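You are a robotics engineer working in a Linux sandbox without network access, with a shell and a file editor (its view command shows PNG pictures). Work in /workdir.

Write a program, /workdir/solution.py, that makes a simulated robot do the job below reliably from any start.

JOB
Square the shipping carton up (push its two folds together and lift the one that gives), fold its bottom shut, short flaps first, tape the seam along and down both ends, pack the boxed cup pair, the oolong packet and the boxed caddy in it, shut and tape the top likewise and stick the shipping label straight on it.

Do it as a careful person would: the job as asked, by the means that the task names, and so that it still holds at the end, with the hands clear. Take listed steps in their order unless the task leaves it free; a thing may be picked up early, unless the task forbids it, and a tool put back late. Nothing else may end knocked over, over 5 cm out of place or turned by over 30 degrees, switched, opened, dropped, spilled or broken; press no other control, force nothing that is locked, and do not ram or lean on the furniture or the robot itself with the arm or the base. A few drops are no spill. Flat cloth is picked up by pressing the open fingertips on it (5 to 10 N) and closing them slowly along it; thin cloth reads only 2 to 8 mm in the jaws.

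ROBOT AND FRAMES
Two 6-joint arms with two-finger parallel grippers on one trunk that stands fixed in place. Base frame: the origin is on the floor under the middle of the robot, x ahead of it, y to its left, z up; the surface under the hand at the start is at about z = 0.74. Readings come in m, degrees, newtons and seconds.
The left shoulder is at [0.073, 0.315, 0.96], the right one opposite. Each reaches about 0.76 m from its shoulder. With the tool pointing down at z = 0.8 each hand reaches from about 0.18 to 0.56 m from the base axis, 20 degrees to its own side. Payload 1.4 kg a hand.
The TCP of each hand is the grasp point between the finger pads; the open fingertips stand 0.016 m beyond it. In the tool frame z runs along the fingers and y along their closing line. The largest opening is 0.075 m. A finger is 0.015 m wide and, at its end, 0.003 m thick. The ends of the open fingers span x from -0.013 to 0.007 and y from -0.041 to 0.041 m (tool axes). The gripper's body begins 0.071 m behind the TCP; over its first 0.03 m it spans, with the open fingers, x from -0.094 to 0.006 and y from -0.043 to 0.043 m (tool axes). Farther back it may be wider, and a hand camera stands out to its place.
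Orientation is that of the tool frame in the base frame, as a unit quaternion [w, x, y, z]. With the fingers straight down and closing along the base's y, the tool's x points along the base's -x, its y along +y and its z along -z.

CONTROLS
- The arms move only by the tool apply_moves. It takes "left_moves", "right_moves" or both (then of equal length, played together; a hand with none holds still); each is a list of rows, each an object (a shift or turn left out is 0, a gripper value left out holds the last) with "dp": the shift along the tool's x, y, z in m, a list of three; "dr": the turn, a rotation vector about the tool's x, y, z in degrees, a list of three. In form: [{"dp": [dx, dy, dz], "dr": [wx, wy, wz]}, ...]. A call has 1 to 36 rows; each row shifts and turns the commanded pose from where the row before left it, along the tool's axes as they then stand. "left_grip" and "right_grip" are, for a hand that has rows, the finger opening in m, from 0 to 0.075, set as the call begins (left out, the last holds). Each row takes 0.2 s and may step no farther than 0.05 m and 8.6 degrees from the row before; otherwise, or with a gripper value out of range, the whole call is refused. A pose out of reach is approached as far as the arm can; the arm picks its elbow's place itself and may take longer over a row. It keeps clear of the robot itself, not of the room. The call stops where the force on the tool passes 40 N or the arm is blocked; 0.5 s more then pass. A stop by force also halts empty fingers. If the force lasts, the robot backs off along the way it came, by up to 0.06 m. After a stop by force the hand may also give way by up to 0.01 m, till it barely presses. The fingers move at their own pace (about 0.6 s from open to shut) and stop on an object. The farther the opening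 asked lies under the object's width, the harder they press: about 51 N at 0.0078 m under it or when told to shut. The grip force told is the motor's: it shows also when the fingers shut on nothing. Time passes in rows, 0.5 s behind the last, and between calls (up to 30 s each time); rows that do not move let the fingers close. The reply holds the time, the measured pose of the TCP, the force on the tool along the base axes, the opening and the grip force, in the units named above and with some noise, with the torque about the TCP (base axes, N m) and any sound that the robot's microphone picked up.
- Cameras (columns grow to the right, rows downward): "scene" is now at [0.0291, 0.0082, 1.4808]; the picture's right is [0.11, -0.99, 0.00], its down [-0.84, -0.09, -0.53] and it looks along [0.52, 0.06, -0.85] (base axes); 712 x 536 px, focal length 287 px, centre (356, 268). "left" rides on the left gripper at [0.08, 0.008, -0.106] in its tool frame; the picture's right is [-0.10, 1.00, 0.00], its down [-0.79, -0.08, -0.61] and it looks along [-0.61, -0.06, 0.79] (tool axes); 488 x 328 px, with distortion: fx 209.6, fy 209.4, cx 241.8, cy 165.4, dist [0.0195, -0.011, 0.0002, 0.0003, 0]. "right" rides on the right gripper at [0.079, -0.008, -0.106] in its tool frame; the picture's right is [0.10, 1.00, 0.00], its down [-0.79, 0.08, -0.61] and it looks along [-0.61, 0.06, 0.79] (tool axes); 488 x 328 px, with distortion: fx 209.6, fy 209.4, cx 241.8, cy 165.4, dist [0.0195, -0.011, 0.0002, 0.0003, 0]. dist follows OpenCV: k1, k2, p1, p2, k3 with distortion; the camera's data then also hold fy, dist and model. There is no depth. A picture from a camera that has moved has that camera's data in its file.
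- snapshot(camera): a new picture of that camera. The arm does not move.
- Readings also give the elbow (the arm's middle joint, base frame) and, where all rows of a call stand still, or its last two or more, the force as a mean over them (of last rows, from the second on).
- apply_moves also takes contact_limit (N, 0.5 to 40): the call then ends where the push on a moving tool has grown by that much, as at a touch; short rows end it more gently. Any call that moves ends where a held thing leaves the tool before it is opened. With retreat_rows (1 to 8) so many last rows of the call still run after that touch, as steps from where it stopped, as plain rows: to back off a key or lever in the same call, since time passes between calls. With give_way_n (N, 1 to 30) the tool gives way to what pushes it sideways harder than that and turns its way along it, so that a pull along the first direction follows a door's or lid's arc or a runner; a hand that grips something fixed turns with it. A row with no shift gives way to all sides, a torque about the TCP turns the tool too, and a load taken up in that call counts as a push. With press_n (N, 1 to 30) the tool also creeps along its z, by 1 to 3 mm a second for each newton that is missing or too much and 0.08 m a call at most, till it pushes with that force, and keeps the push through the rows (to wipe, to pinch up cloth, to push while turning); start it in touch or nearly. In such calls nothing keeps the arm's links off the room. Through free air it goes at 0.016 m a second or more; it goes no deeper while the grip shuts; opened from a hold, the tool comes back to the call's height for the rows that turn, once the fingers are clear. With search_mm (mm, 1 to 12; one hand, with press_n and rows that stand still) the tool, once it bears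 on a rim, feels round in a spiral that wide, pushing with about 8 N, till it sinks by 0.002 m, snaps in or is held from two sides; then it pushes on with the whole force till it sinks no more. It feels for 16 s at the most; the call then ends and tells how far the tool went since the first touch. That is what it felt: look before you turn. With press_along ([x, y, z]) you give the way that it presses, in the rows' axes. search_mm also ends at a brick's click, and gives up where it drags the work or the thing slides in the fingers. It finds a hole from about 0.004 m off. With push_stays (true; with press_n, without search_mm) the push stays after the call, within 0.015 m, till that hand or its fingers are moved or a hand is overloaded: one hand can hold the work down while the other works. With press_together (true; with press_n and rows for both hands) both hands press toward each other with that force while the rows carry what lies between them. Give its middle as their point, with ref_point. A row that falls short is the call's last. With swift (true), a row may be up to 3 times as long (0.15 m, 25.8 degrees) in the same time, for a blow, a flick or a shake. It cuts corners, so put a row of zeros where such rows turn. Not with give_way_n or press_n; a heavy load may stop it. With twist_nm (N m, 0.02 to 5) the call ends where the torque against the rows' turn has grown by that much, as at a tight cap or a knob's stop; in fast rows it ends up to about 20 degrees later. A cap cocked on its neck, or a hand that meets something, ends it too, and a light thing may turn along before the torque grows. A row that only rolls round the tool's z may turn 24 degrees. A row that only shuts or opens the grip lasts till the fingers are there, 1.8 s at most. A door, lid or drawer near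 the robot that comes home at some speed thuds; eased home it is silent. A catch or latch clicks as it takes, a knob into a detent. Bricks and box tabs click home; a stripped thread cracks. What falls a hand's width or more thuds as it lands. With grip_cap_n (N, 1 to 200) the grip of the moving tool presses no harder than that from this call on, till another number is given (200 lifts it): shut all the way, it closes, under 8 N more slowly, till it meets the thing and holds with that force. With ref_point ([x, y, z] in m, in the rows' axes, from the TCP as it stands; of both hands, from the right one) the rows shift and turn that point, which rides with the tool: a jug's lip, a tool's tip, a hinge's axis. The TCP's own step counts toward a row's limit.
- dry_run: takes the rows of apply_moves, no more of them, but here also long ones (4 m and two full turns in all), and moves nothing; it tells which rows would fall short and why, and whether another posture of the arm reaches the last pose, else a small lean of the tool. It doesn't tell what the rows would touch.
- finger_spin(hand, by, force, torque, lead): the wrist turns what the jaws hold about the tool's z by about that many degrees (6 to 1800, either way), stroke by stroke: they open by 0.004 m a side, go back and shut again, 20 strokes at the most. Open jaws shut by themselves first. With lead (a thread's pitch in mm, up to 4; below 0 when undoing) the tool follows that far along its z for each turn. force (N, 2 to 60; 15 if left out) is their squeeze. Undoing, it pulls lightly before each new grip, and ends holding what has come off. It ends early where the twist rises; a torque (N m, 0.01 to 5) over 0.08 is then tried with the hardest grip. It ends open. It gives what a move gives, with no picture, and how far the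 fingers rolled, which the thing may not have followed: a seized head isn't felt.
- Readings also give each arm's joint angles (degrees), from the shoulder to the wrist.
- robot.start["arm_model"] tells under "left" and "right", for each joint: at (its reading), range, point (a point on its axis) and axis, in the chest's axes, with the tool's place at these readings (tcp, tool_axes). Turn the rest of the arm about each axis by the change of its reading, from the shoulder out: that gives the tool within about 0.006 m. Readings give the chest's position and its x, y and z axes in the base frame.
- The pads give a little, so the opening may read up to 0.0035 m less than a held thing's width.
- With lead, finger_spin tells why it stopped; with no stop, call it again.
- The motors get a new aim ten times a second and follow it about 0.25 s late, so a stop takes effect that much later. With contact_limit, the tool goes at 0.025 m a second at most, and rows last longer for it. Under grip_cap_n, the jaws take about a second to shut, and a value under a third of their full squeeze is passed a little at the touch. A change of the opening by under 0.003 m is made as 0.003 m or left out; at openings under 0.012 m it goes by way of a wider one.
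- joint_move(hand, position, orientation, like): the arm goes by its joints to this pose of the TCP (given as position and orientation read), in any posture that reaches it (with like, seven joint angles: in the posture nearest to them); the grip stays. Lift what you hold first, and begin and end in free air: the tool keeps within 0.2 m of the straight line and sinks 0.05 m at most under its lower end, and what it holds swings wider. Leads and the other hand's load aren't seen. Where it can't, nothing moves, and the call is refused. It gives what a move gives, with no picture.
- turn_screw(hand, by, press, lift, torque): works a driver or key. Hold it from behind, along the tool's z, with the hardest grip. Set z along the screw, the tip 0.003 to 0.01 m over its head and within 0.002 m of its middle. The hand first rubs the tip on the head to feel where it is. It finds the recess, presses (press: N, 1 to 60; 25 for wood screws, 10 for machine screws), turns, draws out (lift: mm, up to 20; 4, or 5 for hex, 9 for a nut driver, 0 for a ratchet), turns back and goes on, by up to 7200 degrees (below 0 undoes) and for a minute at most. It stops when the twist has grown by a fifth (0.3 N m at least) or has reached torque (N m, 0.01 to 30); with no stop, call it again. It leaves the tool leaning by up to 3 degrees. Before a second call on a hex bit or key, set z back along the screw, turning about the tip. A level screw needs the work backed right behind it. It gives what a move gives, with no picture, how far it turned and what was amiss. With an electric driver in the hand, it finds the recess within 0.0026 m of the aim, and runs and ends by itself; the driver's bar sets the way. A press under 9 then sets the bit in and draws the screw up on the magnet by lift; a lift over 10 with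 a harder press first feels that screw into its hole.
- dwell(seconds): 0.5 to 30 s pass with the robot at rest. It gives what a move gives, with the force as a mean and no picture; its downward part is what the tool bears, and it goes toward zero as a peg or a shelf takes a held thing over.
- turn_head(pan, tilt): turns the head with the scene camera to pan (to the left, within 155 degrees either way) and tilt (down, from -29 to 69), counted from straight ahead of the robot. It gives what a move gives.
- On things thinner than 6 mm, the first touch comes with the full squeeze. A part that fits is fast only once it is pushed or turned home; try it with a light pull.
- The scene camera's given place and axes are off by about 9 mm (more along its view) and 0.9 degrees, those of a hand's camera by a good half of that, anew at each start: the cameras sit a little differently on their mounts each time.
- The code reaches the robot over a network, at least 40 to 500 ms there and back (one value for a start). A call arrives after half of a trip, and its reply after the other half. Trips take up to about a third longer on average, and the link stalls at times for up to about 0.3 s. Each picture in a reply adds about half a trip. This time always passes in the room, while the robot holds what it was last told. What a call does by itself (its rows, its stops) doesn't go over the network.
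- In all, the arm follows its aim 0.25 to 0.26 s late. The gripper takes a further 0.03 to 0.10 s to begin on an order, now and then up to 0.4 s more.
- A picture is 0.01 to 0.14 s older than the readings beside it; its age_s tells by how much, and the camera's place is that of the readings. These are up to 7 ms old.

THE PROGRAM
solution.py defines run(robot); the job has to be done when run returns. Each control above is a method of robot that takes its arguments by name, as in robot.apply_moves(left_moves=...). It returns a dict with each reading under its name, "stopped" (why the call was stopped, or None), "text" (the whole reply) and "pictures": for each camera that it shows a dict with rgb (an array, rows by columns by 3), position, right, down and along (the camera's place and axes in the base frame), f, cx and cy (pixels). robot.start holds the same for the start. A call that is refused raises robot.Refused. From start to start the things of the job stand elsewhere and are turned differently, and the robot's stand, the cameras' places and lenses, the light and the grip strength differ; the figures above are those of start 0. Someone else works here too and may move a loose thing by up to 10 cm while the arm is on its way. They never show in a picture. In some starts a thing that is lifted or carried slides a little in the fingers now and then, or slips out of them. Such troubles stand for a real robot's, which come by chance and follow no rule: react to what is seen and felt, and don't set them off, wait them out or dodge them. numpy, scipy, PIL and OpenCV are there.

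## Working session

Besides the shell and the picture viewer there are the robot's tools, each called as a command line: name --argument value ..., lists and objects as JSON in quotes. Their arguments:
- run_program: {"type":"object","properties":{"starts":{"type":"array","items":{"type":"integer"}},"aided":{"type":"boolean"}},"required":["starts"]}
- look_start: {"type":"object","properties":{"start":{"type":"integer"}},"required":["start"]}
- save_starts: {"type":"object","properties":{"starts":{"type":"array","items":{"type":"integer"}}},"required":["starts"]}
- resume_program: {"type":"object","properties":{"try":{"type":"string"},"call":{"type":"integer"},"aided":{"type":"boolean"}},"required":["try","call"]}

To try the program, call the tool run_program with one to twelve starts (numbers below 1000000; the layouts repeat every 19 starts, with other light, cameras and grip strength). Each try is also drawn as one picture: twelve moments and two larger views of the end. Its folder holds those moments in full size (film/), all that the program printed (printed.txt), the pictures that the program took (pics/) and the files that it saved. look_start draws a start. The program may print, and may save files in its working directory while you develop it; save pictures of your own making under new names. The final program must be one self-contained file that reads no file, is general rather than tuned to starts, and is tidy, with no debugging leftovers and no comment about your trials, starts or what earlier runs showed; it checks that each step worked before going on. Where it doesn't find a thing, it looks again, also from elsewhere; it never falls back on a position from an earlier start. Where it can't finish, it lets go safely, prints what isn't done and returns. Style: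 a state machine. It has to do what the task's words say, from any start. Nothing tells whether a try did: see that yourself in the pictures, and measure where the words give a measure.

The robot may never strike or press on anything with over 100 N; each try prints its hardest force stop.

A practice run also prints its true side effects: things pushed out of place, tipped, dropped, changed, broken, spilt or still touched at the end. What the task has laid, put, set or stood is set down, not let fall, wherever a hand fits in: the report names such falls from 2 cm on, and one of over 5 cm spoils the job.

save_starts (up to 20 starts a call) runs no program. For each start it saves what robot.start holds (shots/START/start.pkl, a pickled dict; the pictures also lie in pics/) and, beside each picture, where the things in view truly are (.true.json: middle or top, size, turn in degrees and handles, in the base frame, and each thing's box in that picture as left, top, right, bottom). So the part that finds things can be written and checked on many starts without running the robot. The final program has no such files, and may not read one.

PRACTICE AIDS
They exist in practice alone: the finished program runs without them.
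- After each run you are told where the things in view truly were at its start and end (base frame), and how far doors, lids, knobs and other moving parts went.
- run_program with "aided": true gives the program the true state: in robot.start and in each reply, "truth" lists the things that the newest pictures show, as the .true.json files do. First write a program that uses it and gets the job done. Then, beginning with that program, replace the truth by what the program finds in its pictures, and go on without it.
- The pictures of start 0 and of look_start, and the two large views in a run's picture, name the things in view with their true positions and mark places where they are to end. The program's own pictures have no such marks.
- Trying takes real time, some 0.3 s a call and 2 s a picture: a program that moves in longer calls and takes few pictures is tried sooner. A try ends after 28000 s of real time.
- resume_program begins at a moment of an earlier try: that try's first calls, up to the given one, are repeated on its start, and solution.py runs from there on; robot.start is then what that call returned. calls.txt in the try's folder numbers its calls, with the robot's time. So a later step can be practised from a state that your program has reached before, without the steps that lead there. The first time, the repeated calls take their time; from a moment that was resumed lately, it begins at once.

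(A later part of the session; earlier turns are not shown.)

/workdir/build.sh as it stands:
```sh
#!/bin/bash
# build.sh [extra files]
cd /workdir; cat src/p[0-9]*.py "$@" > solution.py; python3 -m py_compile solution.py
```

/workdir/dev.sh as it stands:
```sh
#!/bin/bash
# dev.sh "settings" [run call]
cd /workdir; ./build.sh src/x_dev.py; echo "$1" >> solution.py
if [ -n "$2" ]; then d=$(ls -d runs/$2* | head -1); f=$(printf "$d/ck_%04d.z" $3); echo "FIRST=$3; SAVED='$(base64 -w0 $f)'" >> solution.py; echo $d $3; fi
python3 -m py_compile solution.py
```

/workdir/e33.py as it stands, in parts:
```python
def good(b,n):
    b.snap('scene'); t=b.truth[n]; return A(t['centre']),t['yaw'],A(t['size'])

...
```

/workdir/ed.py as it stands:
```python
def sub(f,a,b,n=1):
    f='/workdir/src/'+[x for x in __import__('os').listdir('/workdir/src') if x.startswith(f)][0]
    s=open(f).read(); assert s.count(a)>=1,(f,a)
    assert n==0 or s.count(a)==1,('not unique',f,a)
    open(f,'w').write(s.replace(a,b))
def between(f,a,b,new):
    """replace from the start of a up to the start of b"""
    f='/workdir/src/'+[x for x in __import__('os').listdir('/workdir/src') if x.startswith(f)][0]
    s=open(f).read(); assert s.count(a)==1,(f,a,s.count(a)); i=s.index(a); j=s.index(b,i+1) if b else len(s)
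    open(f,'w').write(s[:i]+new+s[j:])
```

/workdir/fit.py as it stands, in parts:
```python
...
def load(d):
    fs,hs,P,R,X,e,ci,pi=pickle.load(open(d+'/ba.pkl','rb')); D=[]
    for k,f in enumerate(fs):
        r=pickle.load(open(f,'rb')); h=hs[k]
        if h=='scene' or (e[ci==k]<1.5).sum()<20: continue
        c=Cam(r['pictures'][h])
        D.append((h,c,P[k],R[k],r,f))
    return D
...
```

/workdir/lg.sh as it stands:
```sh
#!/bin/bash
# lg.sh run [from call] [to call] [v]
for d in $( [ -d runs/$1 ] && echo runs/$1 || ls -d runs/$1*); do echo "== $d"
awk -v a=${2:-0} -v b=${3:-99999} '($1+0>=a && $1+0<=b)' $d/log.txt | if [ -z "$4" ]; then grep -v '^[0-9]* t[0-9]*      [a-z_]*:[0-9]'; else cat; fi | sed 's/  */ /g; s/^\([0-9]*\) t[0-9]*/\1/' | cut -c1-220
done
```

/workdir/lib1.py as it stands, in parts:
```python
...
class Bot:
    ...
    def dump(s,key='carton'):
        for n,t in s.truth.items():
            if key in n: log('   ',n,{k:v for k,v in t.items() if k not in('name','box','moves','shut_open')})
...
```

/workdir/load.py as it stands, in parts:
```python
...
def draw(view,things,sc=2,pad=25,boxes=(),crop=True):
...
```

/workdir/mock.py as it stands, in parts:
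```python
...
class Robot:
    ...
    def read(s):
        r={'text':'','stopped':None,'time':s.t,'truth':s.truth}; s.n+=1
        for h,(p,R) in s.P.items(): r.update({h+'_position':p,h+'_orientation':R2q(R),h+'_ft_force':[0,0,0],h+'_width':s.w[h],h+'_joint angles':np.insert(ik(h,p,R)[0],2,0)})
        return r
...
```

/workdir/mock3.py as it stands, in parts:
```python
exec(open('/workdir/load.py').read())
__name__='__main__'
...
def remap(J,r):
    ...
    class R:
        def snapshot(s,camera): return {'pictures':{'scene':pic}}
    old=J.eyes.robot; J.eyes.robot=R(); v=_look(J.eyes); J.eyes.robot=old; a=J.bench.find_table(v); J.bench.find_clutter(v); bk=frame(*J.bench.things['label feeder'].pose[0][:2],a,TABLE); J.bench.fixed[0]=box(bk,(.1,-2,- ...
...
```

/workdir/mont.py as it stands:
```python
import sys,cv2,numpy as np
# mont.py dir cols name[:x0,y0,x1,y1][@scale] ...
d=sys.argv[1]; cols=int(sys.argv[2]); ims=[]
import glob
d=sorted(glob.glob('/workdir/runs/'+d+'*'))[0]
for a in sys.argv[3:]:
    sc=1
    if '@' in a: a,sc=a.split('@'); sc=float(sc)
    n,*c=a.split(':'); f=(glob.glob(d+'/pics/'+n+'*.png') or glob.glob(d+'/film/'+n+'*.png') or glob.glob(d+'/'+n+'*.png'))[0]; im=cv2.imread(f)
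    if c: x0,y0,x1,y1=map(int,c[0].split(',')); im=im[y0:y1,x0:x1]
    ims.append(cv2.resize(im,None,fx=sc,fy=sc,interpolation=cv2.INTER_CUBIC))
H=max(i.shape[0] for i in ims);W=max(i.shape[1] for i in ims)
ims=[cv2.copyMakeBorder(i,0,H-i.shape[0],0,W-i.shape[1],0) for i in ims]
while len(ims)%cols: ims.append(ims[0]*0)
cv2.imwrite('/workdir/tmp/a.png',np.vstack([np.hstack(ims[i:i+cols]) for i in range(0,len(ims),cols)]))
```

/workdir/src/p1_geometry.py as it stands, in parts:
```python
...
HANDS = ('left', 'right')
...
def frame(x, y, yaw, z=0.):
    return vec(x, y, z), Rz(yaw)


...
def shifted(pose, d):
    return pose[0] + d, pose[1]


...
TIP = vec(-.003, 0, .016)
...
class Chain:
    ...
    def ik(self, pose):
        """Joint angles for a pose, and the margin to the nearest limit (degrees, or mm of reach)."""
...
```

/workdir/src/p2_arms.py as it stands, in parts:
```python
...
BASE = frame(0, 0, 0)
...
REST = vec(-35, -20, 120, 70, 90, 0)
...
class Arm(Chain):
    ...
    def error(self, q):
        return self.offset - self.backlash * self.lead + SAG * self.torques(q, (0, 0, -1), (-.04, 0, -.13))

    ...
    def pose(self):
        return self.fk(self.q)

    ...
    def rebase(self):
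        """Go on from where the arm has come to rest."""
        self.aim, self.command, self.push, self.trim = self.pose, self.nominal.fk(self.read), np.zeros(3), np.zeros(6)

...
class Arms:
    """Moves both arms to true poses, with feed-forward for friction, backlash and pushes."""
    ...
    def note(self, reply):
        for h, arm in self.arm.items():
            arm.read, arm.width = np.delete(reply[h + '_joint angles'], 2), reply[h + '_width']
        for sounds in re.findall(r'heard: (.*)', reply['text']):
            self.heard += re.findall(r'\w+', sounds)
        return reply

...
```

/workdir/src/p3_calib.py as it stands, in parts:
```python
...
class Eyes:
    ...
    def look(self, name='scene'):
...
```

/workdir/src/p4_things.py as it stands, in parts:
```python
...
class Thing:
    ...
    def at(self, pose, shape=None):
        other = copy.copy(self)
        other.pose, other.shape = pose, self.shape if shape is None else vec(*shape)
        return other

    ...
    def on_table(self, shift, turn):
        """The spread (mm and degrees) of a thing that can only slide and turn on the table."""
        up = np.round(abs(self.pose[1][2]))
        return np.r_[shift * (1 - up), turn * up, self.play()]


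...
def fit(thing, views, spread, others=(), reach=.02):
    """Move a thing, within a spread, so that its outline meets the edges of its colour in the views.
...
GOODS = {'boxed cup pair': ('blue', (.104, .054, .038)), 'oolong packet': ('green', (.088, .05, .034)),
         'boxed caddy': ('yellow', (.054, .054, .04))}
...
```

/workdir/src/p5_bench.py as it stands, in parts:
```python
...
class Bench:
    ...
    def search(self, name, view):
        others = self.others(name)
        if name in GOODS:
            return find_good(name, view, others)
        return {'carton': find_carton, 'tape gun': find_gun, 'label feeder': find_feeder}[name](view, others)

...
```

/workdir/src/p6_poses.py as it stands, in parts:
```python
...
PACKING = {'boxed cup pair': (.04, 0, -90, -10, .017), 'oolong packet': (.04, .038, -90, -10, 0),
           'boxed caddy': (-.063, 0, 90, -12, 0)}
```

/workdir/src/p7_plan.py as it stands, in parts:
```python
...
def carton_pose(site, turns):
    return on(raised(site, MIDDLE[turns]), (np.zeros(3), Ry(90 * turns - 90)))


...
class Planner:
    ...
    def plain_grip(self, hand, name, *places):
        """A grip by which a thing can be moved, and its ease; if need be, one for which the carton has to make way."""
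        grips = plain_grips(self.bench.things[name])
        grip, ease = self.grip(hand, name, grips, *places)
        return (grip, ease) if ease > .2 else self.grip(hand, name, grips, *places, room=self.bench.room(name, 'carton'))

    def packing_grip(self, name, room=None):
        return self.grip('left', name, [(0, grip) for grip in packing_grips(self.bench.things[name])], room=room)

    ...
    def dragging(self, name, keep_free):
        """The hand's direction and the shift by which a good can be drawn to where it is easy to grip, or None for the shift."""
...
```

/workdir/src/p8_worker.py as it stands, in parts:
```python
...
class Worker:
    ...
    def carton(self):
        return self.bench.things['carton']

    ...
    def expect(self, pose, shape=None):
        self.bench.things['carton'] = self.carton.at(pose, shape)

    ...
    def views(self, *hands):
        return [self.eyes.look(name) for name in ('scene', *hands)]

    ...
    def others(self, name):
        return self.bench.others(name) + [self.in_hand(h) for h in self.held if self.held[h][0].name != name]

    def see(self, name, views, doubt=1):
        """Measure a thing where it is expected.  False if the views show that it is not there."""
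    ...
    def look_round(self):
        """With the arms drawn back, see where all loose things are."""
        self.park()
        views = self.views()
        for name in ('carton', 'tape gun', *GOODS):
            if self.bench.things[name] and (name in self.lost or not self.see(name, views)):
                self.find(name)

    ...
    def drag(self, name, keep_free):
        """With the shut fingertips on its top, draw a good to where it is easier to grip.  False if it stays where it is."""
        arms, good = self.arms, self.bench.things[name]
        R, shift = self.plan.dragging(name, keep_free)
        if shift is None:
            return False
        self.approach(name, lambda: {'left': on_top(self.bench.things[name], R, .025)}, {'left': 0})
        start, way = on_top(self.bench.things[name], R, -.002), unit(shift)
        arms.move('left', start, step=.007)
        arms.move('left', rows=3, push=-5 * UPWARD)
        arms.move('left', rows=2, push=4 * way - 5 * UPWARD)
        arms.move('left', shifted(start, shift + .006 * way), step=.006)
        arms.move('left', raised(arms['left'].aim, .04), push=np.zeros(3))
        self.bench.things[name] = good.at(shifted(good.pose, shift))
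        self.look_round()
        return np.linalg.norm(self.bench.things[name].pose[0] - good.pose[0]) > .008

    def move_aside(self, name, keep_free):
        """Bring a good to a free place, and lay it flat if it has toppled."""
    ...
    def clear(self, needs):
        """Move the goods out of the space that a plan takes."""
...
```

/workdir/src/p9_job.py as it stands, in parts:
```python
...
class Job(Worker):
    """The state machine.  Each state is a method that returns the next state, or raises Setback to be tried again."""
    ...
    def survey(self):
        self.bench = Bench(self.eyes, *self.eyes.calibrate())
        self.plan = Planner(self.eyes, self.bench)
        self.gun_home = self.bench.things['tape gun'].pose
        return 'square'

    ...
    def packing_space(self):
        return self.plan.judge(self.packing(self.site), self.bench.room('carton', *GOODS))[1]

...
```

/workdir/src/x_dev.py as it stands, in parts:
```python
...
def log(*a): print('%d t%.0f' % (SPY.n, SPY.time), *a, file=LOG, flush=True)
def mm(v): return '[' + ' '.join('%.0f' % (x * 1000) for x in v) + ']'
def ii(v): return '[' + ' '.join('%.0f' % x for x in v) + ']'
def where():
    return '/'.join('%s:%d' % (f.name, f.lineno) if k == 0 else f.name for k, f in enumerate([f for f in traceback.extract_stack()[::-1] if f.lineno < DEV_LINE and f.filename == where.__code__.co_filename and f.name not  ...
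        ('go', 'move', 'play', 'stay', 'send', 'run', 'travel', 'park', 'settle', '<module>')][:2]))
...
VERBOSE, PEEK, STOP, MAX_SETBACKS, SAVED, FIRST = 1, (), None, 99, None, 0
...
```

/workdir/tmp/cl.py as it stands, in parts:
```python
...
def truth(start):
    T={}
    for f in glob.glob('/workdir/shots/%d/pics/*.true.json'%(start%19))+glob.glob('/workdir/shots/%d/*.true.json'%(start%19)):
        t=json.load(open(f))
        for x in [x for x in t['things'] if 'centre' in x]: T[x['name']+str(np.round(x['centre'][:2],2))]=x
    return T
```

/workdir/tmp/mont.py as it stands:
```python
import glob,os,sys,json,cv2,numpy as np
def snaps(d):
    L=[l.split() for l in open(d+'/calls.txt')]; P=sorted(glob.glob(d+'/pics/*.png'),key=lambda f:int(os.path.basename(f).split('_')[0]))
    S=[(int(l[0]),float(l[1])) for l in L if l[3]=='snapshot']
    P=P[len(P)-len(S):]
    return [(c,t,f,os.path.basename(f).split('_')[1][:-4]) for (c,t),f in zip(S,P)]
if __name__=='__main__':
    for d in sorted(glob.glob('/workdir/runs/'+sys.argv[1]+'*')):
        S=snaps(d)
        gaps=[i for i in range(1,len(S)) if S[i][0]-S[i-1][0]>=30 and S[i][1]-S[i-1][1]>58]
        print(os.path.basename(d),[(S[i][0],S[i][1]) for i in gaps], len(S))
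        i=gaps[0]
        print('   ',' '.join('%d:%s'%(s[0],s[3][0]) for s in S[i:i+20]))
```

```bash
cd /workdir && cat src/p5_bench.py | sed -n 1,60p; grep -n "^def fit(" -A48 src/p4_things.py; grep -n "def on_table" -A6 src/p4_things.py
```

```text
# ---------------------------------------------------------------- the map of the bench

CLUTTER_TOP = TABLE + .075


def cells(points):
    return tuple(np.clip(np.round((points[..., :2] - MAP_CORNER) / CELL).astype(int), 0, np.subtract(MAP_SIZE, 1)).T)


def patch_areas(mask):
    """For each cell of a mask on the map, the area of the patch that it belongs to."""
    labels, _ = ndimage.label(mask)
    return np.bincount(labels.ravel())[labels] * CELL ** 2


def boards(points):
    """Boxes round the upright boards (the leaflets) among points."""
    points = points[(points[:, 2] > CLUTTER_TOP + .015) & (points[:, 2] < 1.1)]
    _, groups = connected_components(np.linalg.norm(points[:, None, :2] - points[:, :2], axis=2) < .07)
    for group in (points[groups == k] for k in np.flatnonzero(np.bincount(groups) >= 10)):
        for limit in (.03, .012, .006):
            middle = group.mean(0)
            normal = np.linalg.svd(group - middle, full_matrices=False)[2][2]
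            group = group[abs((group - middle) @ normal) <= max(limit, np.median(abs((group - middle) @ normal)))]
        normal *= np.sign(normal[:2] @ middle[:2])
        R = Rz(heading(normal)) @ Ry(-math.degrees(math.asin(normal[2])))
        if R[2, 2] > .8:
            along, up = (group - middle) @ R[:, 1], (vec(TABLE, 1.04) - middle[2]) / R[2, 2]
            yield box((middle, R), (-.003, along.min() - .02, up[0]), (.05, along.max() + .02, up[1]))


class Bench:
    """The table, what stands fast on it, and the things of the job."""

    def __init__(self, eyes, views, points):
        self.things, scene = {}, views[0]
        for name in ('tape gun', *GOODS, 'carton', 'label feeder'):
            found = (self.search(name, view) for view in views)
            self.things[name] = next(filter(None, found), None)
            if self.things[name] is None:
                raise Setback(f'the {name} is nowhere to be seen')
        F = self.levelling(views)
        eyes.reframe(F, views)
        for name, thing in self.things.items():
            self.things[name] = fit(thing, views, thing.on_table(20, 15), self.others(name), .015)
        back = frame(*self.things['label feeder'].pose[0][:2], self.find_table(scene), TABLE)
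        self.fixed = [box(back, (.1, -2, -1), (.3, 2, 1)), *boards(F[0] + points @ F[1].T)]
        self.find_clutter(scene)
        self.fixed += [self.further_leaflet(back), *label_on(self.things['label feeder']).boxes()]

    def others(self, *names):
        """The things that may hide the named ones."""
        return [thing for name, thing in self.things.items()
                if thing and name not in names and not (name == 'carton' and thing.flat)]

    def search(self, name, view):
        others = self.others(name)
        if name in GOODS:
            return find_good(name, view, others)
129:def fit(thing, views, spread, others=(), reach=.02):
130-    """Move a thing, within a spread, so that its outline meets the edges of its colour in the views.
131-
132-    The result tells in .seen how many points of its outline are in view, and in .match what share of them fit.
133-    """
134-    free = np.flatnonzero(spread)
135-    basis, x = np.diag(spread)[free], np.zeros(len(free))
136-    hidden = [view.hidden | view.cover([s for other in others for s in other.solids()]) for view in views]
137-    for limit in np.geomspace(reach, .004, 7):
138-        now = thing.varied(x @ basis)
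139-        solids = now.solids()
140-        points = np.vstack(solids)
141-        slopes = np.array([np.vstack(thing.varied((x + d) @ basis).solids()) - points for d in .01 * np.eye(len(x))])
142-        J, r, seen, met = [np.zeros((0, len(x)))], [np.zeros(0)], 0, 0
143-        for view, blocked in zip(views, hidden):
144-            mixes, normals = outline(view, solids, blocked)
145-            if len(mixes) < 6:
146-                continue
147-            places = mixes @ points
148-            at, scale = view.pixels(places), view.focal[0] / view.depth(places)
149-            off, found = edges(view, thing.tint, at - BLEED * scale[:, None] * normals, normals, limit * scale, blocked)
150-            noise = (.5 + .001 * scale) * math.sqrt(1 + len(at) / 25)
151-            J.append((((view.pixels(places + mixes @ slopes) - at) * normals).sum(2).T / .01 / noise[:, None])[found])
152-            r.append(np.c_[off / noise, np.maximum(1, .4 * limit * scale) / noise][found].ravel())
153-            seen, met = seen + len(at), met + (found & (abs(off) < 1 + .002 * scale)).sum()
154-        J, (r, bound), step = np.vstack(J), np.concatenate(r).reshape(-1, 2).T, np.zeros(len(x))
155-        for _ in range(4):
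156-            weighted = J.T / (1 + ((r - J @ step) / bound) ** 2)
157-            step = np.linalg.solve(weighted @ J + np.eye(len(x)), weighted @ r - x)
158-        x += step
159-    now = thing.varied(x @ basis)
160-    now.seen, now.match = seen, met / max(seen, 1)
161-    return now
162-
163-
164-def fit_held(thing, views, others):
165-    """Fit a thing, given in the frame of the tool that holds it, which may have slid in the fingers."""
166-    best = None
167-    for x, z in ((0, 0), (0, 18), (-16, 0), (16, 0), (0, 32)):
168-        found = fit(thing.varied(vec(x, 0, z, 0, 0, 0)), views, vec(5, 2, 5, 2, 5, 2), others, .012)
169-        if found.match > .9 and found.seen >= 20:
170-            return found
171-        best = best or found
172-    return best
173-
174-
175-def overlap(thing, view, others=()):
176-    """What share of a thing's visible pixels have its colour, and what share of it is visible."""
177-    whole = view.cover(thing.solids())
83:    def on_table(self, shift, turn):
84-        """The spread (mm and degrees) of a thing that can only slide and turn on the table."""
85-        up = np.round(abs(self.pose[1][2]))
86-        return np.r_[shift * (1 - up), turn * up, self.play()]
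87-
88-
89-def outline(view, solids, blocked):
```

save_starts --starts '[1031]'

```text
shots/1031: start.pkl, pics/000_scene.true.json, pics/000_right.true.json, pics/000_left.true.json
```

```bash
cd /workdir && cat > tmp/replay.py <<'E'
exec(open('/workdir/load.py').read())
sys.path.insert(0,'/workdir/tmp')
from mont import snaps
def picture_of(s):
    p=json.load(open(s[2][:-3]+'json')); p['rgb']=cv2.imread(s[2])[:,:,::-1].copy(); return p
class Replay:
    class Refused(Exception): pass
    def __init__(s,d,start):
        s.start=pickle.load(open('/workdir/shots/%d/start.pkl'%start,'rb')); s.S=snaps(d); s.k=0; s.r={k:v for k,v in s.start.items() if k!='pictures'}; s.r['stopped']=None
    def joint_move(s,**k): return dict(s.r)
    def apply_moves(s,**k):
        for h in HANDS:
            a=s.job.arms[h]
            if h+'_grip' in k: s.r[h+'_width']=k[h+'_grip']
            q=a.ik(a.aim)[0]; s.r[h+'_joint angles']=list(np.insert(q-a.error(q),2,0))
        return dict(s.r)
    def snapshot(s,camera):
        x=s.S[s.k]; s.k+=1; assert x[3]==camera,(x,camera)
        return {'pictures':{camera:picture_of(x)}}
    def seek(s,call): s.k=[x[0] for x in s.S].index(call)
def surveyed(d,start):
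    R=Replay(d,start); J=Job(R); R.job=J; J.survey(); return J,R
E
cat > tmp/rp1.py <<'E'
exec(open('/workdir/tmp/replay.py').read())
J,R=surveyed('/workdir/runs/112_start1031',1031)
for n,t in J.bench.things.items(): print(n,t.pose[0],round(t.yaw),getattr(t,'match',None))
J.arms.robot=J.eyes.robot=None
pickle.dump((J.__dict__),open('/workdir/tmp/j1031.pkl','wb'))
print(J.arms['left'].offset,J.arms['left'].base[0])
E
time python3 tmp/rp1.py
```

```text
tape gun [ 0.624 -0.293  0.769] 0 0.7835820895522388
boxed cup pair [0.404 0.314 0.759] 107 0.9676840215439856
oolong packet [0.58  0.315 0.757] 70 0.9743589743589743
boxed caddy [0.668 0.373 0.76 ] 13 0.9772727272727273
carton [0.49  0.052 0.746] 0 0.9828767123287672
label feeder [ 0.682 -0.288  0.815] 0 0.7902439024390244
[ 0.618 -0.115 -0.347 -3.219  1.235 -1.962] [0.049 0.297 0.959]
real	0m12.546s
user	0m14.822s
sys	0m1.027s
```

```bash
cd /workdir && cat > tmp/rp2.py <<'E'
exec(open('/workdir/tmp/replay.py').read())
R=Replay('/workdir/runs/112_start1031',1031)
J=Job.__new__(Job); J.__dict__=pickle.load(open('/workdir/tmp/j1031.pkl','rb')); J.arms.robot=J.eyes.robot=R; R.job=J
for n in list(GOODS)[:2]: J.bench.things[n]=None
J.expect(carton_pose(frame(.412,.18,-9),3),[90,90,90,90,90,0,0,0,0])
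name='boxed caddy'; orig=J.bench.things[name]
def show(tag,t): print(tag,t.pose[0],round(t.yaw),'match %.2f'%t.match,'seen',getattr(t,'seen',None),t.posture)
def get(calls,width):
    out=[]
    J.arms['left'].width=J.arms['left'].opening=width
    for c in calls[::-1]:
        R.seek(c); out.insert(0,J.eyes.look(R.S[R.k][3]))
    return out
ims=[]
for calls,width in (((485,),.07),((487,488),0),((500,),0),((502,503),.075),((513,),.075),((516,517),0),((526,),0),((528,529),.075)):
    if len(calls)==1: J.arms['left'].read=REST.copy()
    V=get(calls,width); before=J.bench.things[name]
    try: ok=J.see(name,V)
    except Exception as e: ok=e
    show((calls,ok),J.bench.things[name])
    if len(V)==2:
        a=J.arms['left']; print('    tcp',a.pose[0],'tip',a.pose[0]+a.pose[1]@TIP,'z',a.pose[1][:,2],'q',a.q.round())
        show('    hand only',fit(orig,V[1:],orig.on_table(10,5),(),.018))
        ims.append(draw(V[1],[J.bench.things[name]],1,crop=False))
        ims[-1]=cv2.resize(ims[-1],(488,328))
cv2.imwrite('/workdir/tmp/a.png',np.vstack([np.hstack(ims[:2]),np.hstack(ims[2:])]))
print(J.plan.plain_grip('left',name)[1],J.plan.packing_grip(name)[1])
E
time python3 tmp/rp2.py
```

```text
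((485,), True) [0.668 0.373 0.76 ] 13 match 0.98 seen 308 [0, 1, 2]
((487, 488), np.True_) [0.67  0.368 0.76 ] 9 match 0.96 seen 105 [0, 1, 2]
    tcp [0.653 0.374 0.811] tip [0.666 0.37  0.803] z [ 0.716 -0.262 -0.647] q [-12.  57.  71.   8.  66. -22.]
    hand only [0.67  0.367 0.76 ] 9 match 1.00 seen 92 [0, 1, 2]
((500,), True) [0.67  0.368 0.76 ] 9 match 0.96 seen 105 [0, 1, 2]
((502, 503), np.True_) [0.67  0.369 0.76 ] 9 match 0.99 seen 78 [0, 1, 2]
    tcp [0.608 0.39  0.836] tip [0.619 0.393 0.825] z [ 0.574  0.126 -0.809] q [-9. 50. 72. 23. 92.  3.]
    hand only [0.67  0.369 0.76 ] 9 match 1.00 seen 66 [0, 1, 2]
((513,), True) [0.67  0.369 0.76 ] 9 match 0.99 seen 78 [0, 1, 2]
((516, 517), np.True_) [0.67  0.368 0.76 ] 8 match 0.96 seen 106 [0, 1, 2]
    tcp [0.654 0.375 0.811] tip [0.667 0.37  0.803] z [ 0.715 -0.266 -0.647] q [-12.  57.  70.   8.  66. -22.]
    hand only [0.67  0.368 0.76 ] 9 match 1.00 seen 93 [0, 1, 2]
((526,), True) [0.67  0.368 0.76 ] 8 match 0.96 seen 106 [0, 1, 2]
((528, 529), np.True_) [0.669 0.37  0.76 ] 9 match 1.00 seen 80 [0, 1, 2]
    tcp [0.609 0.391 0.836] tip [0.62  0.394 0.825] z [ 0.576  0.121 -0.808] q [-9. 50. 72. 23. 92.  2.]
    hand only [0.67 0.37 0.76] 9 match 1.00 seen 67 [0, 1, 2]
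-0.21974556910455245 -9
real	0m1.113s
user	0m1.184s
sys	0m0.113s
```

View /workdir/tmp/a.png

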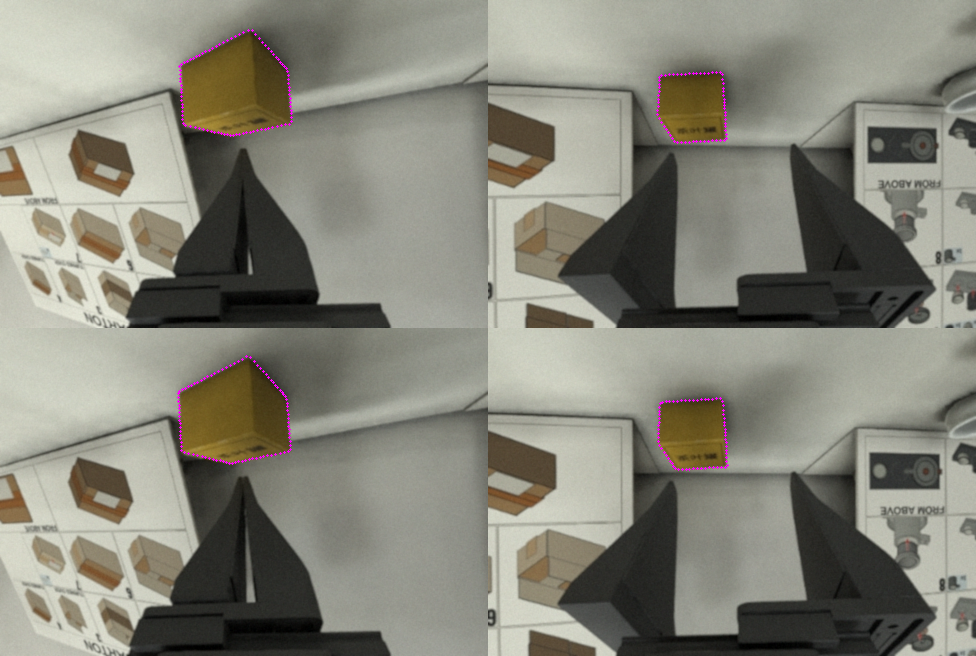

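```bash
cd /workdir; cat src/x_dev.py | cut -c1-260; sed -n 89,103p src/p4_things.py
```

```text
# ======== development harness
import pickle, io, base64, zlib, traceback, sys, os, time as _time
np.set_printoptions(precision=3, suppress=True, linewidth=200)
G_ = globals()
class Pk(pickle.Pickler):
    def persistent_id(s, o):
        if isinstance(o, type) and G_.get(o.__name__) is o and o.__module__ == Job.__module__: return o.__name__
        if isinstance(o, Spy): return 'SPY'
class Up(pickle.Unpickler):
    def persistent_load(s, n): return G_.get(n)
def dumps(o): f = io.BytesIO(); Pk(f, 4).dump(o); return zlib.compress(f.getvalue())
def loads(b): return Up(io.BytesIO(zlib.decompress(b))).load()
def log(*a): print('%d t%.0f' % (SPY.n, SPY.time), *a, file=LOG, flush=True)
def mm(v): return '[' + ' '.join('%.0f' % (x * 1000) for x in v) + ']'
def ii(v): return '[' + ' '.join('%.0f' % x for x in v) + ']'
def where():
    return '/'.join('%s:%d' % (f.name, f.lineno) if k == 0 else f.name for k, f in enumerate([f for f in traceback.extract_stack()[::-1] if f.lineno < DEV_LINE and f.filename == where.__code__.co_filename and f.name not in
        ('go', 'move', 'play', 'stay', 'send', 'run', 'travel', 'park', 'settle', '<module>')][:2]))
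DEV_LINE = Pk.persistent_id.__code__.co_firstlineno - 8
class Spy:
    def __init__(s, robot, n):
        s.r, s.n, s.time, s.truth, s.start, s.Refused, s.gauge, s.last = robot, n, robot.start['time'], {}, robot.start, robot.Refused, BASE, robot.start
    def __getattr__(s, name):
        def call(**k):
            s.n += 1; r = getattr(s.r, name)(**k); s.time = r.get('time', s.time)
            if name != 'snapshot': s.last = r
            for t in r.get('truth') or []: s.truth[t['name']] = t
            for l in r['text'].split('\n'):
                if l.strip() and not l.startswith(('time', 'left_', 'right_', 'chest', 'head pan', 'left joints allow', 'right joints allow', 'pictures', 'taken', 'stops so')): log('  >>', where(), l)
            return r
        return call
def true_point(p): return SPY.gauge[0] + SPY.gauge[1] @ vec(*p)
CN = ['shipping carton' + n for n in (' left wall', ' right wall', ' back wall', '')] + ['shipping carton %s %s flap' % (a, b) for b in ('bottom', 'top') for a in ('left', 'right', 'back', 'front')]
def pairs(t, T):
    """my points and the true ones"""
    if t.name == 'carton': return [(on(t.pose, F)[0], T[n]['centre']) for (F, _), n in zip(t.panels()[:4], CN) if n in T]
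    if t.name == 'tape gun':
        g = T.get('red tape gun')
        return [(on(t.pose, (vec(-.1415, .0505, 0), EYE))[0], g['centre']), (on(t.pose, (vec(-.235, .0335, 0), EYE))[0], g['handles'][0])] if g else []
    return [(t.pose[0], T[t.name]['centre'])] if t.name in T else []
def compare(t):
    T = SPY.truth; P = pairs(t, T); o = '%s at %s %.0f' % (t.name, mm(t.pose[0]), t.yaw); g = heading(SPY.gauge[1][:, 0])
    if t.name == 'carton': o += ' ' + ii(t.shape)
    if not P: return o
    o += ' | err ' + (' '.join(mm(a - true_point(b)) for a, b in P) if t.name == 'tape gun' else mm(np.mean([a - true_point(b) for a, b in P], 0)))
    if t.name == 'carton':
        ax = [T[n]['axis'] for n in CN[6:8] + CN[10:] if n in T]
        if ax: o += ' yaw %.1f' % wrap(t.yaw + 90 - heading(ax[0]) - g, 180)
        th = [T[n]['now'] if k < 2 else 180 - T[n]['now'] for k, n in enumerate(CN[:3]) if n in T]
        o += ' true [%s %s]' % ('%.0f' % th[0] if th else '?', ' '.join('%.0f' % T[n]['now'] if n in T else '?' for n in CN[4:]))
        if CN[3] in T: o += ' tilt %s' % T[CN[3]]['tilt']
    else:
        x = T['red tape gun' if t.name == 'tape gun' else t.name]; o += ' yaw %.0f tilt %s' % (wrap(t.yaw - x['yaw'] - g, 90), x['tilt'])
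    return o
_look, _fit, _send = Eyes.look, fit, Arms.send
def look_(s, name='scene'):
    v = _look(s, name); v.call = SPY.n; return v
Eyes.look = look_
def light(v):
    w = copy.copy(v); w.rgb = None; w.tints = {}; w.hidden = np.packbits(v.hidden); return w
def keep(tag, *o):
    open('fit_%04d_%s.z' % (SPY.n, tag), 'wb').write(dumps((o, dict(SPY.truth), SPY.gauge)))
def fit(thing, views, spread, others=(), reach=.02):
    out = _fit(thing, views, spread, others, reach)
    if sys._getframe(1).f_locals.get('self') is JOB or sys._getframe(1).f_code.co_name == 'fit_held':
        keep(thing.name.split()[-1], thing, [light(v) for v in views], spread, others, reach); SPY.fit = 'm%.2f n%d' % (out.match, out.seen)
        if thing.name == 'label': log('label', SPY.fit, mm(on(inverse(JOB.deck()), out.pose)[0]), '%.1f' % wrap(out.yaw - JOB.carton.yaw, 90), SPY.truth.get('shipping label'))
    return out
def send_(s, rows, options):
    was = {h: s[h].pose[0] for h in rows}; ok = _send(s, rows, options)
    if VERBOSE:
        log('    ', where(), ' '.join('%s%s e%s %s F%s w%.0f' % (h[0], mm(s[h].pose[0]), mm(s[h].pose[0] - s[h].aim[0]), ii(rotvec(s[h].pose[1] @ s[h].aim[1].T)), ii(SPY.last[h + '_ft_force']), s[h].width * 1000)
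            for h in rows if np.abs(was[h] - s[h].pose[0]).max() > 1e-3 or s[h].push.any()))
    w = where()
    if any(x in w for x in PEEK):
        SPY.truth.clear(); SPY.snapshot(camera='scene'); log('      peek', w, compare(JOB.carton), *[compare(JOB.in_hand(h)) for h in JOB.held])
    return ok
Arms.send = send_
_share, _overlap = tape_marks, overlap
def tape_marks(views, F, rows):
    r = _share(views, F, rows); log('tape', ''.join('.#'[int(x)] for x in r)); open('fit_%04d_tape.z' % SPY.n, 'wb').write(dumps(((JOB.carton, [light(v) for v in views], JOB.deck(), 0, 0), dict(SPY.truth), SPY.gauge))); return r
def overlap(thing, view, others=()):
    r = _overlap(thing, view, others)
    if sys._getframe(1).f_locals.get('self') is JOB: log('overlap', thing.name, '%.2f %.2f' % r)
    return r
class Stop(Exception): pass
class Dev(Job):
    def views(s, *h): SPY.truth.clear(); return super().views(*h)
    def see(s, name, views, *a, **k):
        before = s.bench.things[name].pose[0]; ok = super().see(name, views, *a, **k); t = s.bench.things[name]
        if name == 'carton' or len(views) > 1 or not ok or np.linalg.norm(t.pose[0] - before) > .004: log('see' if ok else 'MISS', where(), SPY.fit, 'moved', mm(t.pose[0] - before), compare(t))
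        return ok
    def find(s, name): super().find(name); log('found', compare(s.bench.things[name]))
    def check_hold(s, hand, *c):
        g = s.held[hand][1]; super().check_hold(hand, *c); d = on(inverse(g), s.held[hand][1]); log('hold', where(), SPY.fit, 'w%.0f' % (s.arms[hand].width * 1000), mm(d[0]), ii(rotvec(d[1])), compare(s.in_hand(hand)))
    def survey(s):
        t0 = _time.time(); n = super().survey(); P = [p for t in s.bench.things.values() if t.name != 'label feeder' for p in pairs(t, SPY.truth)]
        if P:
            a, b = (np.array(x) for x in zip(*P)); u, v = a - a.mean(0), b - b.mean(0); R = Rz(math.degrees(math.atan2((v[:, 0] * u[:, 1] - v[:, 1] * u[:, 0]).sum(), (u[:, :2] * v[:, :2]).sum())))
            SPY.gauge = (a.mean(0) - R @ b.mean(0)) * (1, 1, 0), R
        log('gauge', mm(true_point((.4, 0, 0)) - (.4, 0, 0)), '%.1f' % heading(SPY.gauge[1][:, 0]), 'offsets', *[np.round(s.arms[h].offset, 1) for h in HANDS])
        for t in s.bench.things.values(): log('  ', compare(t), 'm%.2f' % t.match)
        return n
    def look_round(s):
        if not s.held:
            s.park(); open('ck_%04d.z' % SPY.n, 'wb').write(dumps((s.__dict__, SPY.gauge))); log('CHECK', s.state, s.turns, where())
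            if STOP and eval(STOP, G_, {'s': s}): raise Stop
        super().look_round()
    def prepare(s, needs, yaws, **k):
        super().prepare(needs, yaws, **k); log('READY', needs.__name__.strip('<>'), mm(s.site[0]), round(s.carton.yaw), 'ease %.1f' % s.plan.judge(needs(s.site), s.bench.room('carton', *GOODS))[0])
    def slide(s, site): log('slide to', mm(site[0]), round(heading(site[1][:, 0]))); super().slide(site)
    def carry(s, hand, name, grip, place, *a): log('carry', name, 'to', mm(place[0]), round(heading(place[1][:, 0]))); super().carry(hand, name, grip, place, *a)
    def back_off(s, trouble):
        if isinstance(trouble, Stop): raise trouble
        log('SETBACK', s.state, trouble if isinstance(trouble, Setback) else traceback.format_exc())
        if sum(s.setbacks.values()) > MAX_SETBACKS: raise Stop
        super().back_off(trouble)
def upgrade(J):
    J.__dict__.pop('turns', 0)
    for k, v in dict(missed=np.zeros(3), jammed=False, taken={}, lost=set(), gun_rest=J.bench.things['tape gun'].pose).items(): J.__dict__.setdefault(k, v)
    for h in HANDS: J.arms[h].__dict__.setdefault('adrift', True)
    J.plan.movable = set(GOODS)
    for D in (J.bench.things, J.packed):
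        for n, t in D.items():
            if n in GOODS and t and not isinstance(t, Good):
                D[n] = Good(n, np.zeros(3), 0).at(t.pose if D is not J.packed else on(inverse(J.site), t.pose)); D[n].match = 1
VERBOSE, PEEK, STOP, MAX_SETBACKS, SAVED, FIRST = 1, (), None, 99, None, 0
def run(robot):
    global SPY, LOG, JOB
    SPY, LOG = Spy(robot, FIRST), open('log.txt', 'w')
    if SAVED:
        JOB = Dev.__new__(Dev); JOB.__dict__, SPY.gauge = loads(base64.b64decode(SAVED)); JOB.setbacks.clear(); upgrade(JOB); G_.get('after_load', lambda s: 0)(JOB)
    else: JOB = Dev(SPY)
    try: JOB.run()
    except Stop: pass
    except Exception: log(traceback.format_exc()); print(traceback.format_exc()[-300:])
    log('END')
def outline(view, solids, blocked):
    """Points on the visible outline: weights of the solids' corners, and outward directions in the picture."""
    points = np.vstack(solids)
    pixels, near = view.pixels(points).astype(np.float32), view.depth(points) < .03
    mixes, normals, first, unit_rows = [], [], 0, np.eye(len(points))
    for solid in solids:
        hull = first + cv2.convexHull(pixels[first:first + len(solid)], returnPoints=False)[:, 0]
        first += len(solid)
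        for i, j in zip(hull, np.roll(hull, -1)):
            along = pixels[j] - pixels[i]
            length = np.linalg.norm(along)
            if length > 2 and not near[i] and not near[j]:
                n = int(min(30, 1 + length / 4))
                t = (np.arange(n)[:, None] + .5) / n
                mixes.append((1 - t) * unit_rows[i] + t * unit_rows[j])
```

```bash
cd /workdir && cat > tmp/rp3.py <<'E'
exec(open('/workdir/tmp/replay.py').read())
import io, zlib
R=Replay('/workdir/runs/112_start1031',1031)
J=Job.__new__(Job); J.__dict__=pickle.load(open('/workdir/tmp/j1031.pkl','rb')); J.arms.robot=J.eyes.robot=R; R.job=J
for h in HANDS: J.arms[h].read=REST-J.arms[h].error(REST)
goods={n:J.bench.things[n] for n in list(GOODS)[:2]}
for n in goods: J.bench.things[n]=None
J.expect(carton_pose(frame(.412,.16,-9),3),[90,90,90,90,90,0,0,0,0]); J.carton.taped=1
R.seek(485); V=[J.eyes.look()]
print(J.see('carton',V,2),J.see('carton',V),J.carton.pose[0],J.carton.yaw,J.carton.shape,J.carton.match,J.turns)
g=J.bench.search('tape gun',V[0]); print(g.pose[0],g.yaw,g.match); J.bench.things['tape gun']=g; J.gun_rest=g.pose
c=J.bench.things['boxed caddy']; f=fit(c,V,c.on_table(10,5),J.others('boxed caddy'),.018); print('caddy seen',f.seen,f.match)
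for (n,t),z in zip(goods.items(),(.766,.802)): J.packed[n]=t.at(frame(0,PACKING[n][0],90,z))
J.state='pack'; J.arms.robot=J.eyes.robot=None
G_=globals()
class Pk(pickle.Pickler):
    def persistent_id(s,o):
        if isinstance(o,type) and G_.get(o.__name__) is o and o.__module__==Job.__module__: return o.__name__
        if o is R: return 'SPY'
J.arms.robot=J.eyes.robot=R
f=io.BytesIO(); Pk(f,4).dump((J.__dict__,shifted(BASE,(.005,-.002,0)))); os.makedirs('/workdir/runs/900_made',exist_ok=True); open('/workdir/runs/900_made/ck_0484.z','wb').write(zlib.compress(f.getvalue()))
print(J.plan.dragging('boxed caddy',J.packing_space()))
E
python3 tmp/rp3.py
cat > tmp/e.py <<'E'
from ed import *
sub('p8', '''        self.bench.things[name] = good.at(shifted(good.pose, shift))
        self.look_round()
''', '''        self.bench.things[name] = good.at(shifted(good.pose, shift))
        if not self.see(name, self.views('left')):
            self.lost.add(name)
        self.look_round()
''')
E
PYTHONPATH=. python3 tmp/e.py
cat > tmp/set1.txt <<'E'
MAX_SETBACKS=1; STOP="s.state!='pack'"
def after_load(s):
    s.arms.note(SPY.start)
    for h in HANDS:
        a=s.arms[h]; a.opening=a.width; a.rebase(); a.adrift=True
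_send2=Arms.send
def send2(s, rows, options):
    ok=_send2(s, rows, options)
    if 'drag' in where():
        SPY.truth.clear(); SPY.snapshot(camera='left'); a=s['left']
        log('      peek', where(), 'tip', mm(a.pose[0]+a.pose[1]@TIP), 'push', ii(a.push), 'cmd', mm(a.command[0]), ii(a.q), SPY.truth.get('boxed caddy',{}).get('centre'), SPY.truth.get('boxed caddy',{}).get('tilt'))
    return ok
Arms.send=send2
E
./dev.sh "$(cat tmp/set1.txt)" 900 484
```

```text
True True [0.409 0.16  0.79 ] -9.396539121111317 [89.766 90.    90.    90.    90.     0.749  2.975  1.406  1.283] 0.9855072463768116 3
[ 0.459 -0.361  0.769] -42.55951332650281 0.7941176470588235
caddy seen 18 1.0
(array([[-0.604,  0.342,  0.72 ],
       [ 0.22 ,  0.94 , -0.262],
       [-0.766,  0.   , -0.643]]), array([-0.06,  0.02,  0.  ]))
runs/900_made 484
```

resume_program --try "112_start1031" --call 484 --aided true

```text
start 1031: the program ran to its end; ended at 1210 s after 77 calls; force stops 0; side effects: none; picture: runs/114_start1031/film.png
truly, at the start (base frame, m): shipping carton middle [0.485, 0.125, 0.742], turned -90.0 degrees; boxed cup pair middle [0.399, 0.315, 0.759], turned -71.0 degrees; shipping carton inside top [0.443, 0.125, 0.813], turned -90.0 degrees; oolong packet middle [0.572, 0.315, 0.757], turned -108.0 degrees; boxed caddy middle [0.662, 0.374, 0.76], turned 99.0 degrees; shipping label middle [0.678, -0.285, 0.815], turned -90.0 degrees; shipping carton back bottom flap middle [0.401, -0.015, 0.751], turned to 0.0 degrees (shut 90.0, open 0.0); shipping carton front bottom flap middle [0.401, 0.125, 0.742], turned to 0.0 degrees (shut 90.0, open 0.0); shipping carton left bottom flap middle [0.405, 0.155, 0.748], turned to 0.0 degrees (shut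 90.0, open 0.0); shipping carton back wall middle [0.485, -0.015, 0.751], turned to 178.0 degrees (shut 90.0, open 0.0); millstone lid middle [0.395, 0.56, 0.752], turned 90.0 degrees; infuser basket middle [0.385, 0.65, 0.758], turned 90.0 degrees; shipping carton left wall middle [0.485, 0.155, 0.748], turned to 2.0 degrees (shut 90.0, open 0.0); shipping carton back top flap middle [0.569, -0.015, 0.751], turned to 0.0 degrees (shut 90.0, open 0.0); crank handle middle [0.385, 0.729, 0.77], turned 90.0 degrees; red tape gun middle [0.479, -0.24, 0.769], turned 0.0 degrees
truly, at the end (base frame, m): shipping carton middle [0.477, 0.152, 0.79], turned -99.0 degrees; boxed cup pair middle [0.412, 0.206, 0.766], turned -99.0 degrees; shipping carton inside top [0.406, 0.164, 0.748], turned -99.0 degrees; oolong packet middle [0.412, 0.206, 0.802], turned -101.0 degrees; boxed caddy middle [0.396, 0.103, 0.767], turned -99.0 degrees; shipping label middle [0.678, -0.285, 0.815], turned -90.0 degrees; tasting cup middle [0.29, -0.45, 0.754], turned 90.0 degrees; tasting cup middle [0.29, -0.53, 0.754], turned 90.0 degrees; tasting cup middle [0.37, -0.45, 0.754], turned 90.0 degrees; shipping carton back top flap middle [0.336, 0.175, 0.874], turned to 0.9 degrees (shut 90.0, open 0.0); shipping carton left top flap middle [0.422, 0.264, 0.87], turned to 1.0 degrees (shut 90.0, open 0.0); tasting cup middle [0.37, -0.53, 0.754], turned 90.0 degrees; shipping carton back wall middle [0.335, 0.176, 0.79], turned to 90.1 degrees (shut 90.0, open 0.0); shipping carton left wall middle [0.422, 0.265, 0.79], turned to 89.9 degrees (shut 90.0, open 0.0); red tape gun middle [0.384, -0.225, 0.769], turned -42.0 degrees; tasting cup middle [0.45, -0.45, 0.754], turned 90.0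 degrees
truly, parts that move: shipping carton back bottom flap turns from 90 (shut) to 0 (open) degrees: 0 at the start, -0.8 to 90.3 on the way, 89.9 at the end; shipping carton front bottom flap turns from 90 (shut) to 0 (open) degrees: 0 at the start, 0 to 90.3 on the way, 90 at the end; shipping carton left bottom flap turns from 90 (shut) to 0 (open) degrees: 0 at the start, 0 to 106 on the way, 89.7 at the end; shipping carton back wall turns from 90 (shut) to 0 (open) degrees: 178 at the start, 45 to 178 on the way, 90.1 at the end; shipping carton left wall turns from 90 (shut) to 0 (open) degrees: 2 at the start, 2 to 135 on the way, 89.9 at the end; shipping carton back top flap turns from 90 (shut) to 0 (open) degrees: 0 at the start, 0 to 12.7 on the way, 0.9 at the end; shipping carton left top flap turns from 90 (shut) to 0 (open) degrees: 0 at the start, 0 to 2.6 on the way, 1 at the end; shipping carton front top flap turns from 90 (shut) to 0 (open) degrees: 0 at the start, -6.9 to 1.3 on the way, 0.9 at the end
folding the top:
```

```bash
cd /workdir && cp keep/v3.py solution.py; ./lg.sh 113 0 9999 v | head -70
```

```text
ls: cannot access 'runs/113*': No such file or directory
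```

```bash
cd /workdir && ./lg.sh 114 0 9999 v | head -60
```

```text
== runs/114_start1031
487 prepare:2105/pack l[195 400 978] e[-1 -1 -4] [-1 1 -0] F[-1 -2 -1] w61 r[207 -404 978] e[-1 -1 -3] [1 1 -1] F[-1 0 -2] w0
487 CHECK pack 3 prepare:2105/pack
488 look_round:1866/prepare 
489 see look_round:1869/prepare m0.99 n137 moved [-0 0 0] carton at [409 160 790] -9 [90 90 90 90 90 1 3 1 1] | err [-2 -2 0] yaw -0.2 true [90 ? ? ? ? 1 ? 1 ?] tilt 90
489 READY packing [409 160 0] -9 ease 0.3
490 approach:1874/drag l[653 378 811] e[-1 1 -2] [0 0 0] F[-3 -2 2] w0
491 peek approach:1874/drag tip [666 373 803] push [0 0 0] cmd [658 373 801] [-13 57 70 8 66 -22] [0.662, 0.374, 0.76] 0
493 see approach:1876/drag m1.00 n107 moved [1 -1 0] boxed caddy at [669 371 760] 10 | err [2 -1 0] yaw 1 tilt 0
494 approach:1882/drag l[655 377 813] e[-0 1 0] [0 -0 -0] F[-4 -1 1] w0
495 peek approach:1882/drag tip [668 372 805] push [0 0 0] cmd [655 374 797] [-12 57 70 8 66 -22] [0.662, 0.374, 0.76] 0
496 approach:1883/drag 
497 peek approach:1883/drag tip [668 372 805] push [0 0 0] cmd [655 374 797] [-12 57 70 8 66 -22] [0.662, 0.374, 0.76] 0
498 drag:2007/move_aside l[659 378 794] e[4 2 8] [1 -1 0] F[1 1 2] w0
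499 peek drag:2007/move_aside tip [673 373 786] push [0 0 0] cmd [647 372 761] [-12 60 71 3 66 -22] [0.663, 0.374, 0.76] 0
500 drag:2008/move_aside l[659 378 792] e[4 2 6] [1 -1 0] F[-2 -0 8] w0
501 peek drag:2008/move_aside tip [673 374 785] push [-0 -0 -5] cmd [616 369 724] [-12 60 71 3 66 -22] [0.663, 0.374, 0.76] 0
502 drag:2009/move_aside l[659 381 793] e[4 4 7] [1 -1 1] F[-0 -0 9] w0
503 peek drag:2009/move_aside tip [672 376 785] push [-4 1 -5] cmd [602 374 716] [-13 60 71 3 66 -22] [0.663, 0.374, 0.76] 0
504 drag:2010/move_aside l[565 393 756] e[-25 -5 -30] [-1 6 1] F[4 1 1] w0
505 peek drag:2010/move_aside tip [577 388 746] push [-4 1 -5] cmd [538 400 740] [-17 51 95 -2 64 -26] [0.663, 0.374, 0.76] 0
506 drag:2011/move_aside l[588 400 822] e[-1 2 -4] [-0 1 0] F[-0 0 -1] w0
507 peek drag:2011/move_aside tip [602 396 814] push [0 0 0] cmd [592 403 834] [-17 45 91 2 63 -26] [0.663, 0.374, 0.76] 0
509 see drag:2013/move_aside m0.96 n79 moved [62 -22 0] boxed caddy at [670 370 760] 10 | err [2 -2 0] yaw 1 tilt 0
510 drag:2015/move_aside l[195 399 983] e[-1 -1 2] [0 -1 -0] F[1 0 1] w0
511 peek drag:2015/move_aside tip [200 403 968] push [0 0 0] cmd [189 390 979] [-35 -21 120 70 90 0] [0.663, 0.374, 0.76] 0
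511 CHECK pack 3 drag:2015/move_aside
512 look_round:1866/drag 
513 peek look_round:1866/drag tip [200 402 968] push [0 0 0] cmd [189 390 979] [-35 -21 120 70 90 0] [0.663, 0.374, 0.76] 0
514 see look_round:1869/drag m0.98 n137 moved [0 -0 0] carton at [409 160 790] -9 [90 90 90 90 90 1 3 1 1] | err [-2 -3 0] yaw -0.2 true [90 ? ? ? ? 1 ? 1 ?] tilt 90
514 carry boxed caddy to [380 440 760] 30
515 approach:1874/take l[668 371 836] e[-2 1 -1] [-0 0 0] F[-4 0 0] w75
517 see approach:1876/take m1.00 n75 moved [-1 2 0] boxed caddy at [669 372 760] 9 | err [1 0 0] yaw 0 tilt 0
518 approach:1882/take l[669 370 838] e[-0 -2 1] [-0 -0 -0] F[4 -1 -0] w75
519 approach:1883/take l[669 372 838] e[0 0 1] [0 -0 -0] F[-2 0 0] w75
520 take:1922/carry l[668 373 780] e[-1 1 -2] [-0 0 -0] F[-0 0 2] w75
521 take:1924/carry 
522 take:1925/carry l[670 373 783] e[1 1 1] [-0 -0 -0] F[-2 -1 1] w54
523 take:1929/carry l[669 372 808] e[-0 0 -4] [-0 0 -0] F[-1 -0 -3] w54
525 hold take:1930/carry m0.95 n85 w54 [-0 -1 2] [-0 -1 -0] boxed caddy at [665 373 785] 9 | err [0 -0 1] yaw -0 tilt 1
526 put:1941/carry l[382 440 813] e[-1 -1 -0] [0 0 -0] F[1 -0 -3] w54
528 hold put:1942/carry m0.95 n84 w54 [0 -0 -0] [0 0 -0] boxed caddy at [379 439 790] 29 | err [-1 1 1] yaw -1 tilt 0
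529 put:1944/carry l[376 439 796] e[-6 -2 -7] [-0 1 0] F[0 0 0] w54
530 put:1945/carry l[390 445 813] e[8 4 10] [1 -2 0] F[-0 1 -2] w54
531 put:1946/carry l[383 442 784] e[1 1 2] [0 -0 0] F[0 -0 2] w54
532 put:1948/carry 
533 put:1949/carry l[386 442 849] e[4 2 7] [1 -1 0] F[-1 0 -1] w68
535 see put:1952/carry m1.00 n66 moved [4 2 0] boxed caddy at [384 442 760] 30 | err [2 3 0] yaw 0 tilt 0
536 prepare:2105/pack l[195 400 982] e[-1 -1 1] [0 -0 0] F[0 -0 -1] w68
536 CHECK pack 3 prepare:2105/pack
537 look_round:1866/prepare 
538 see look_round:1869/prepare m0.99 n137 moved [0 0 0] carton at [409 160 790] -9 [90 90 90 90 90 1 3 2 1] | err [-2 -2 0] yaw -0.3 true [90 ? ? ? ? 1 ? 1 ?] tilt 90
538 READY packing [409 160 0] -9 ease 0.9
539 approach:1874/take l[382 441 837] e[-0 1 -3] [-0 -0 0] F[-3 -1 -0] w75
541 see approach:1876/take m1.00 n79 moved [1 0 0] boxed caddy at [383 440 760] 30 | err [1 1 0] yaw -0 tilt 0
542 approach:1882/take l[382 441 837] e[-1 1 -3] [-0 0 0] F[2 1 -1] w75
543 approach:1883/take l[379 440 838] e[-4 1 -2] [-0 1 0] F[2 2 -2] w75
544 take:1922/pack_good l[380 439 782] e[-3 -0 -3] [-0 0 -0] F[1 1 1] w75
545 take:1924/pack_good l[384 439 786] e[1 -0 1] [0 0 0] F[-3 -1 0] w75
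546 take:1925/pack_good 
```

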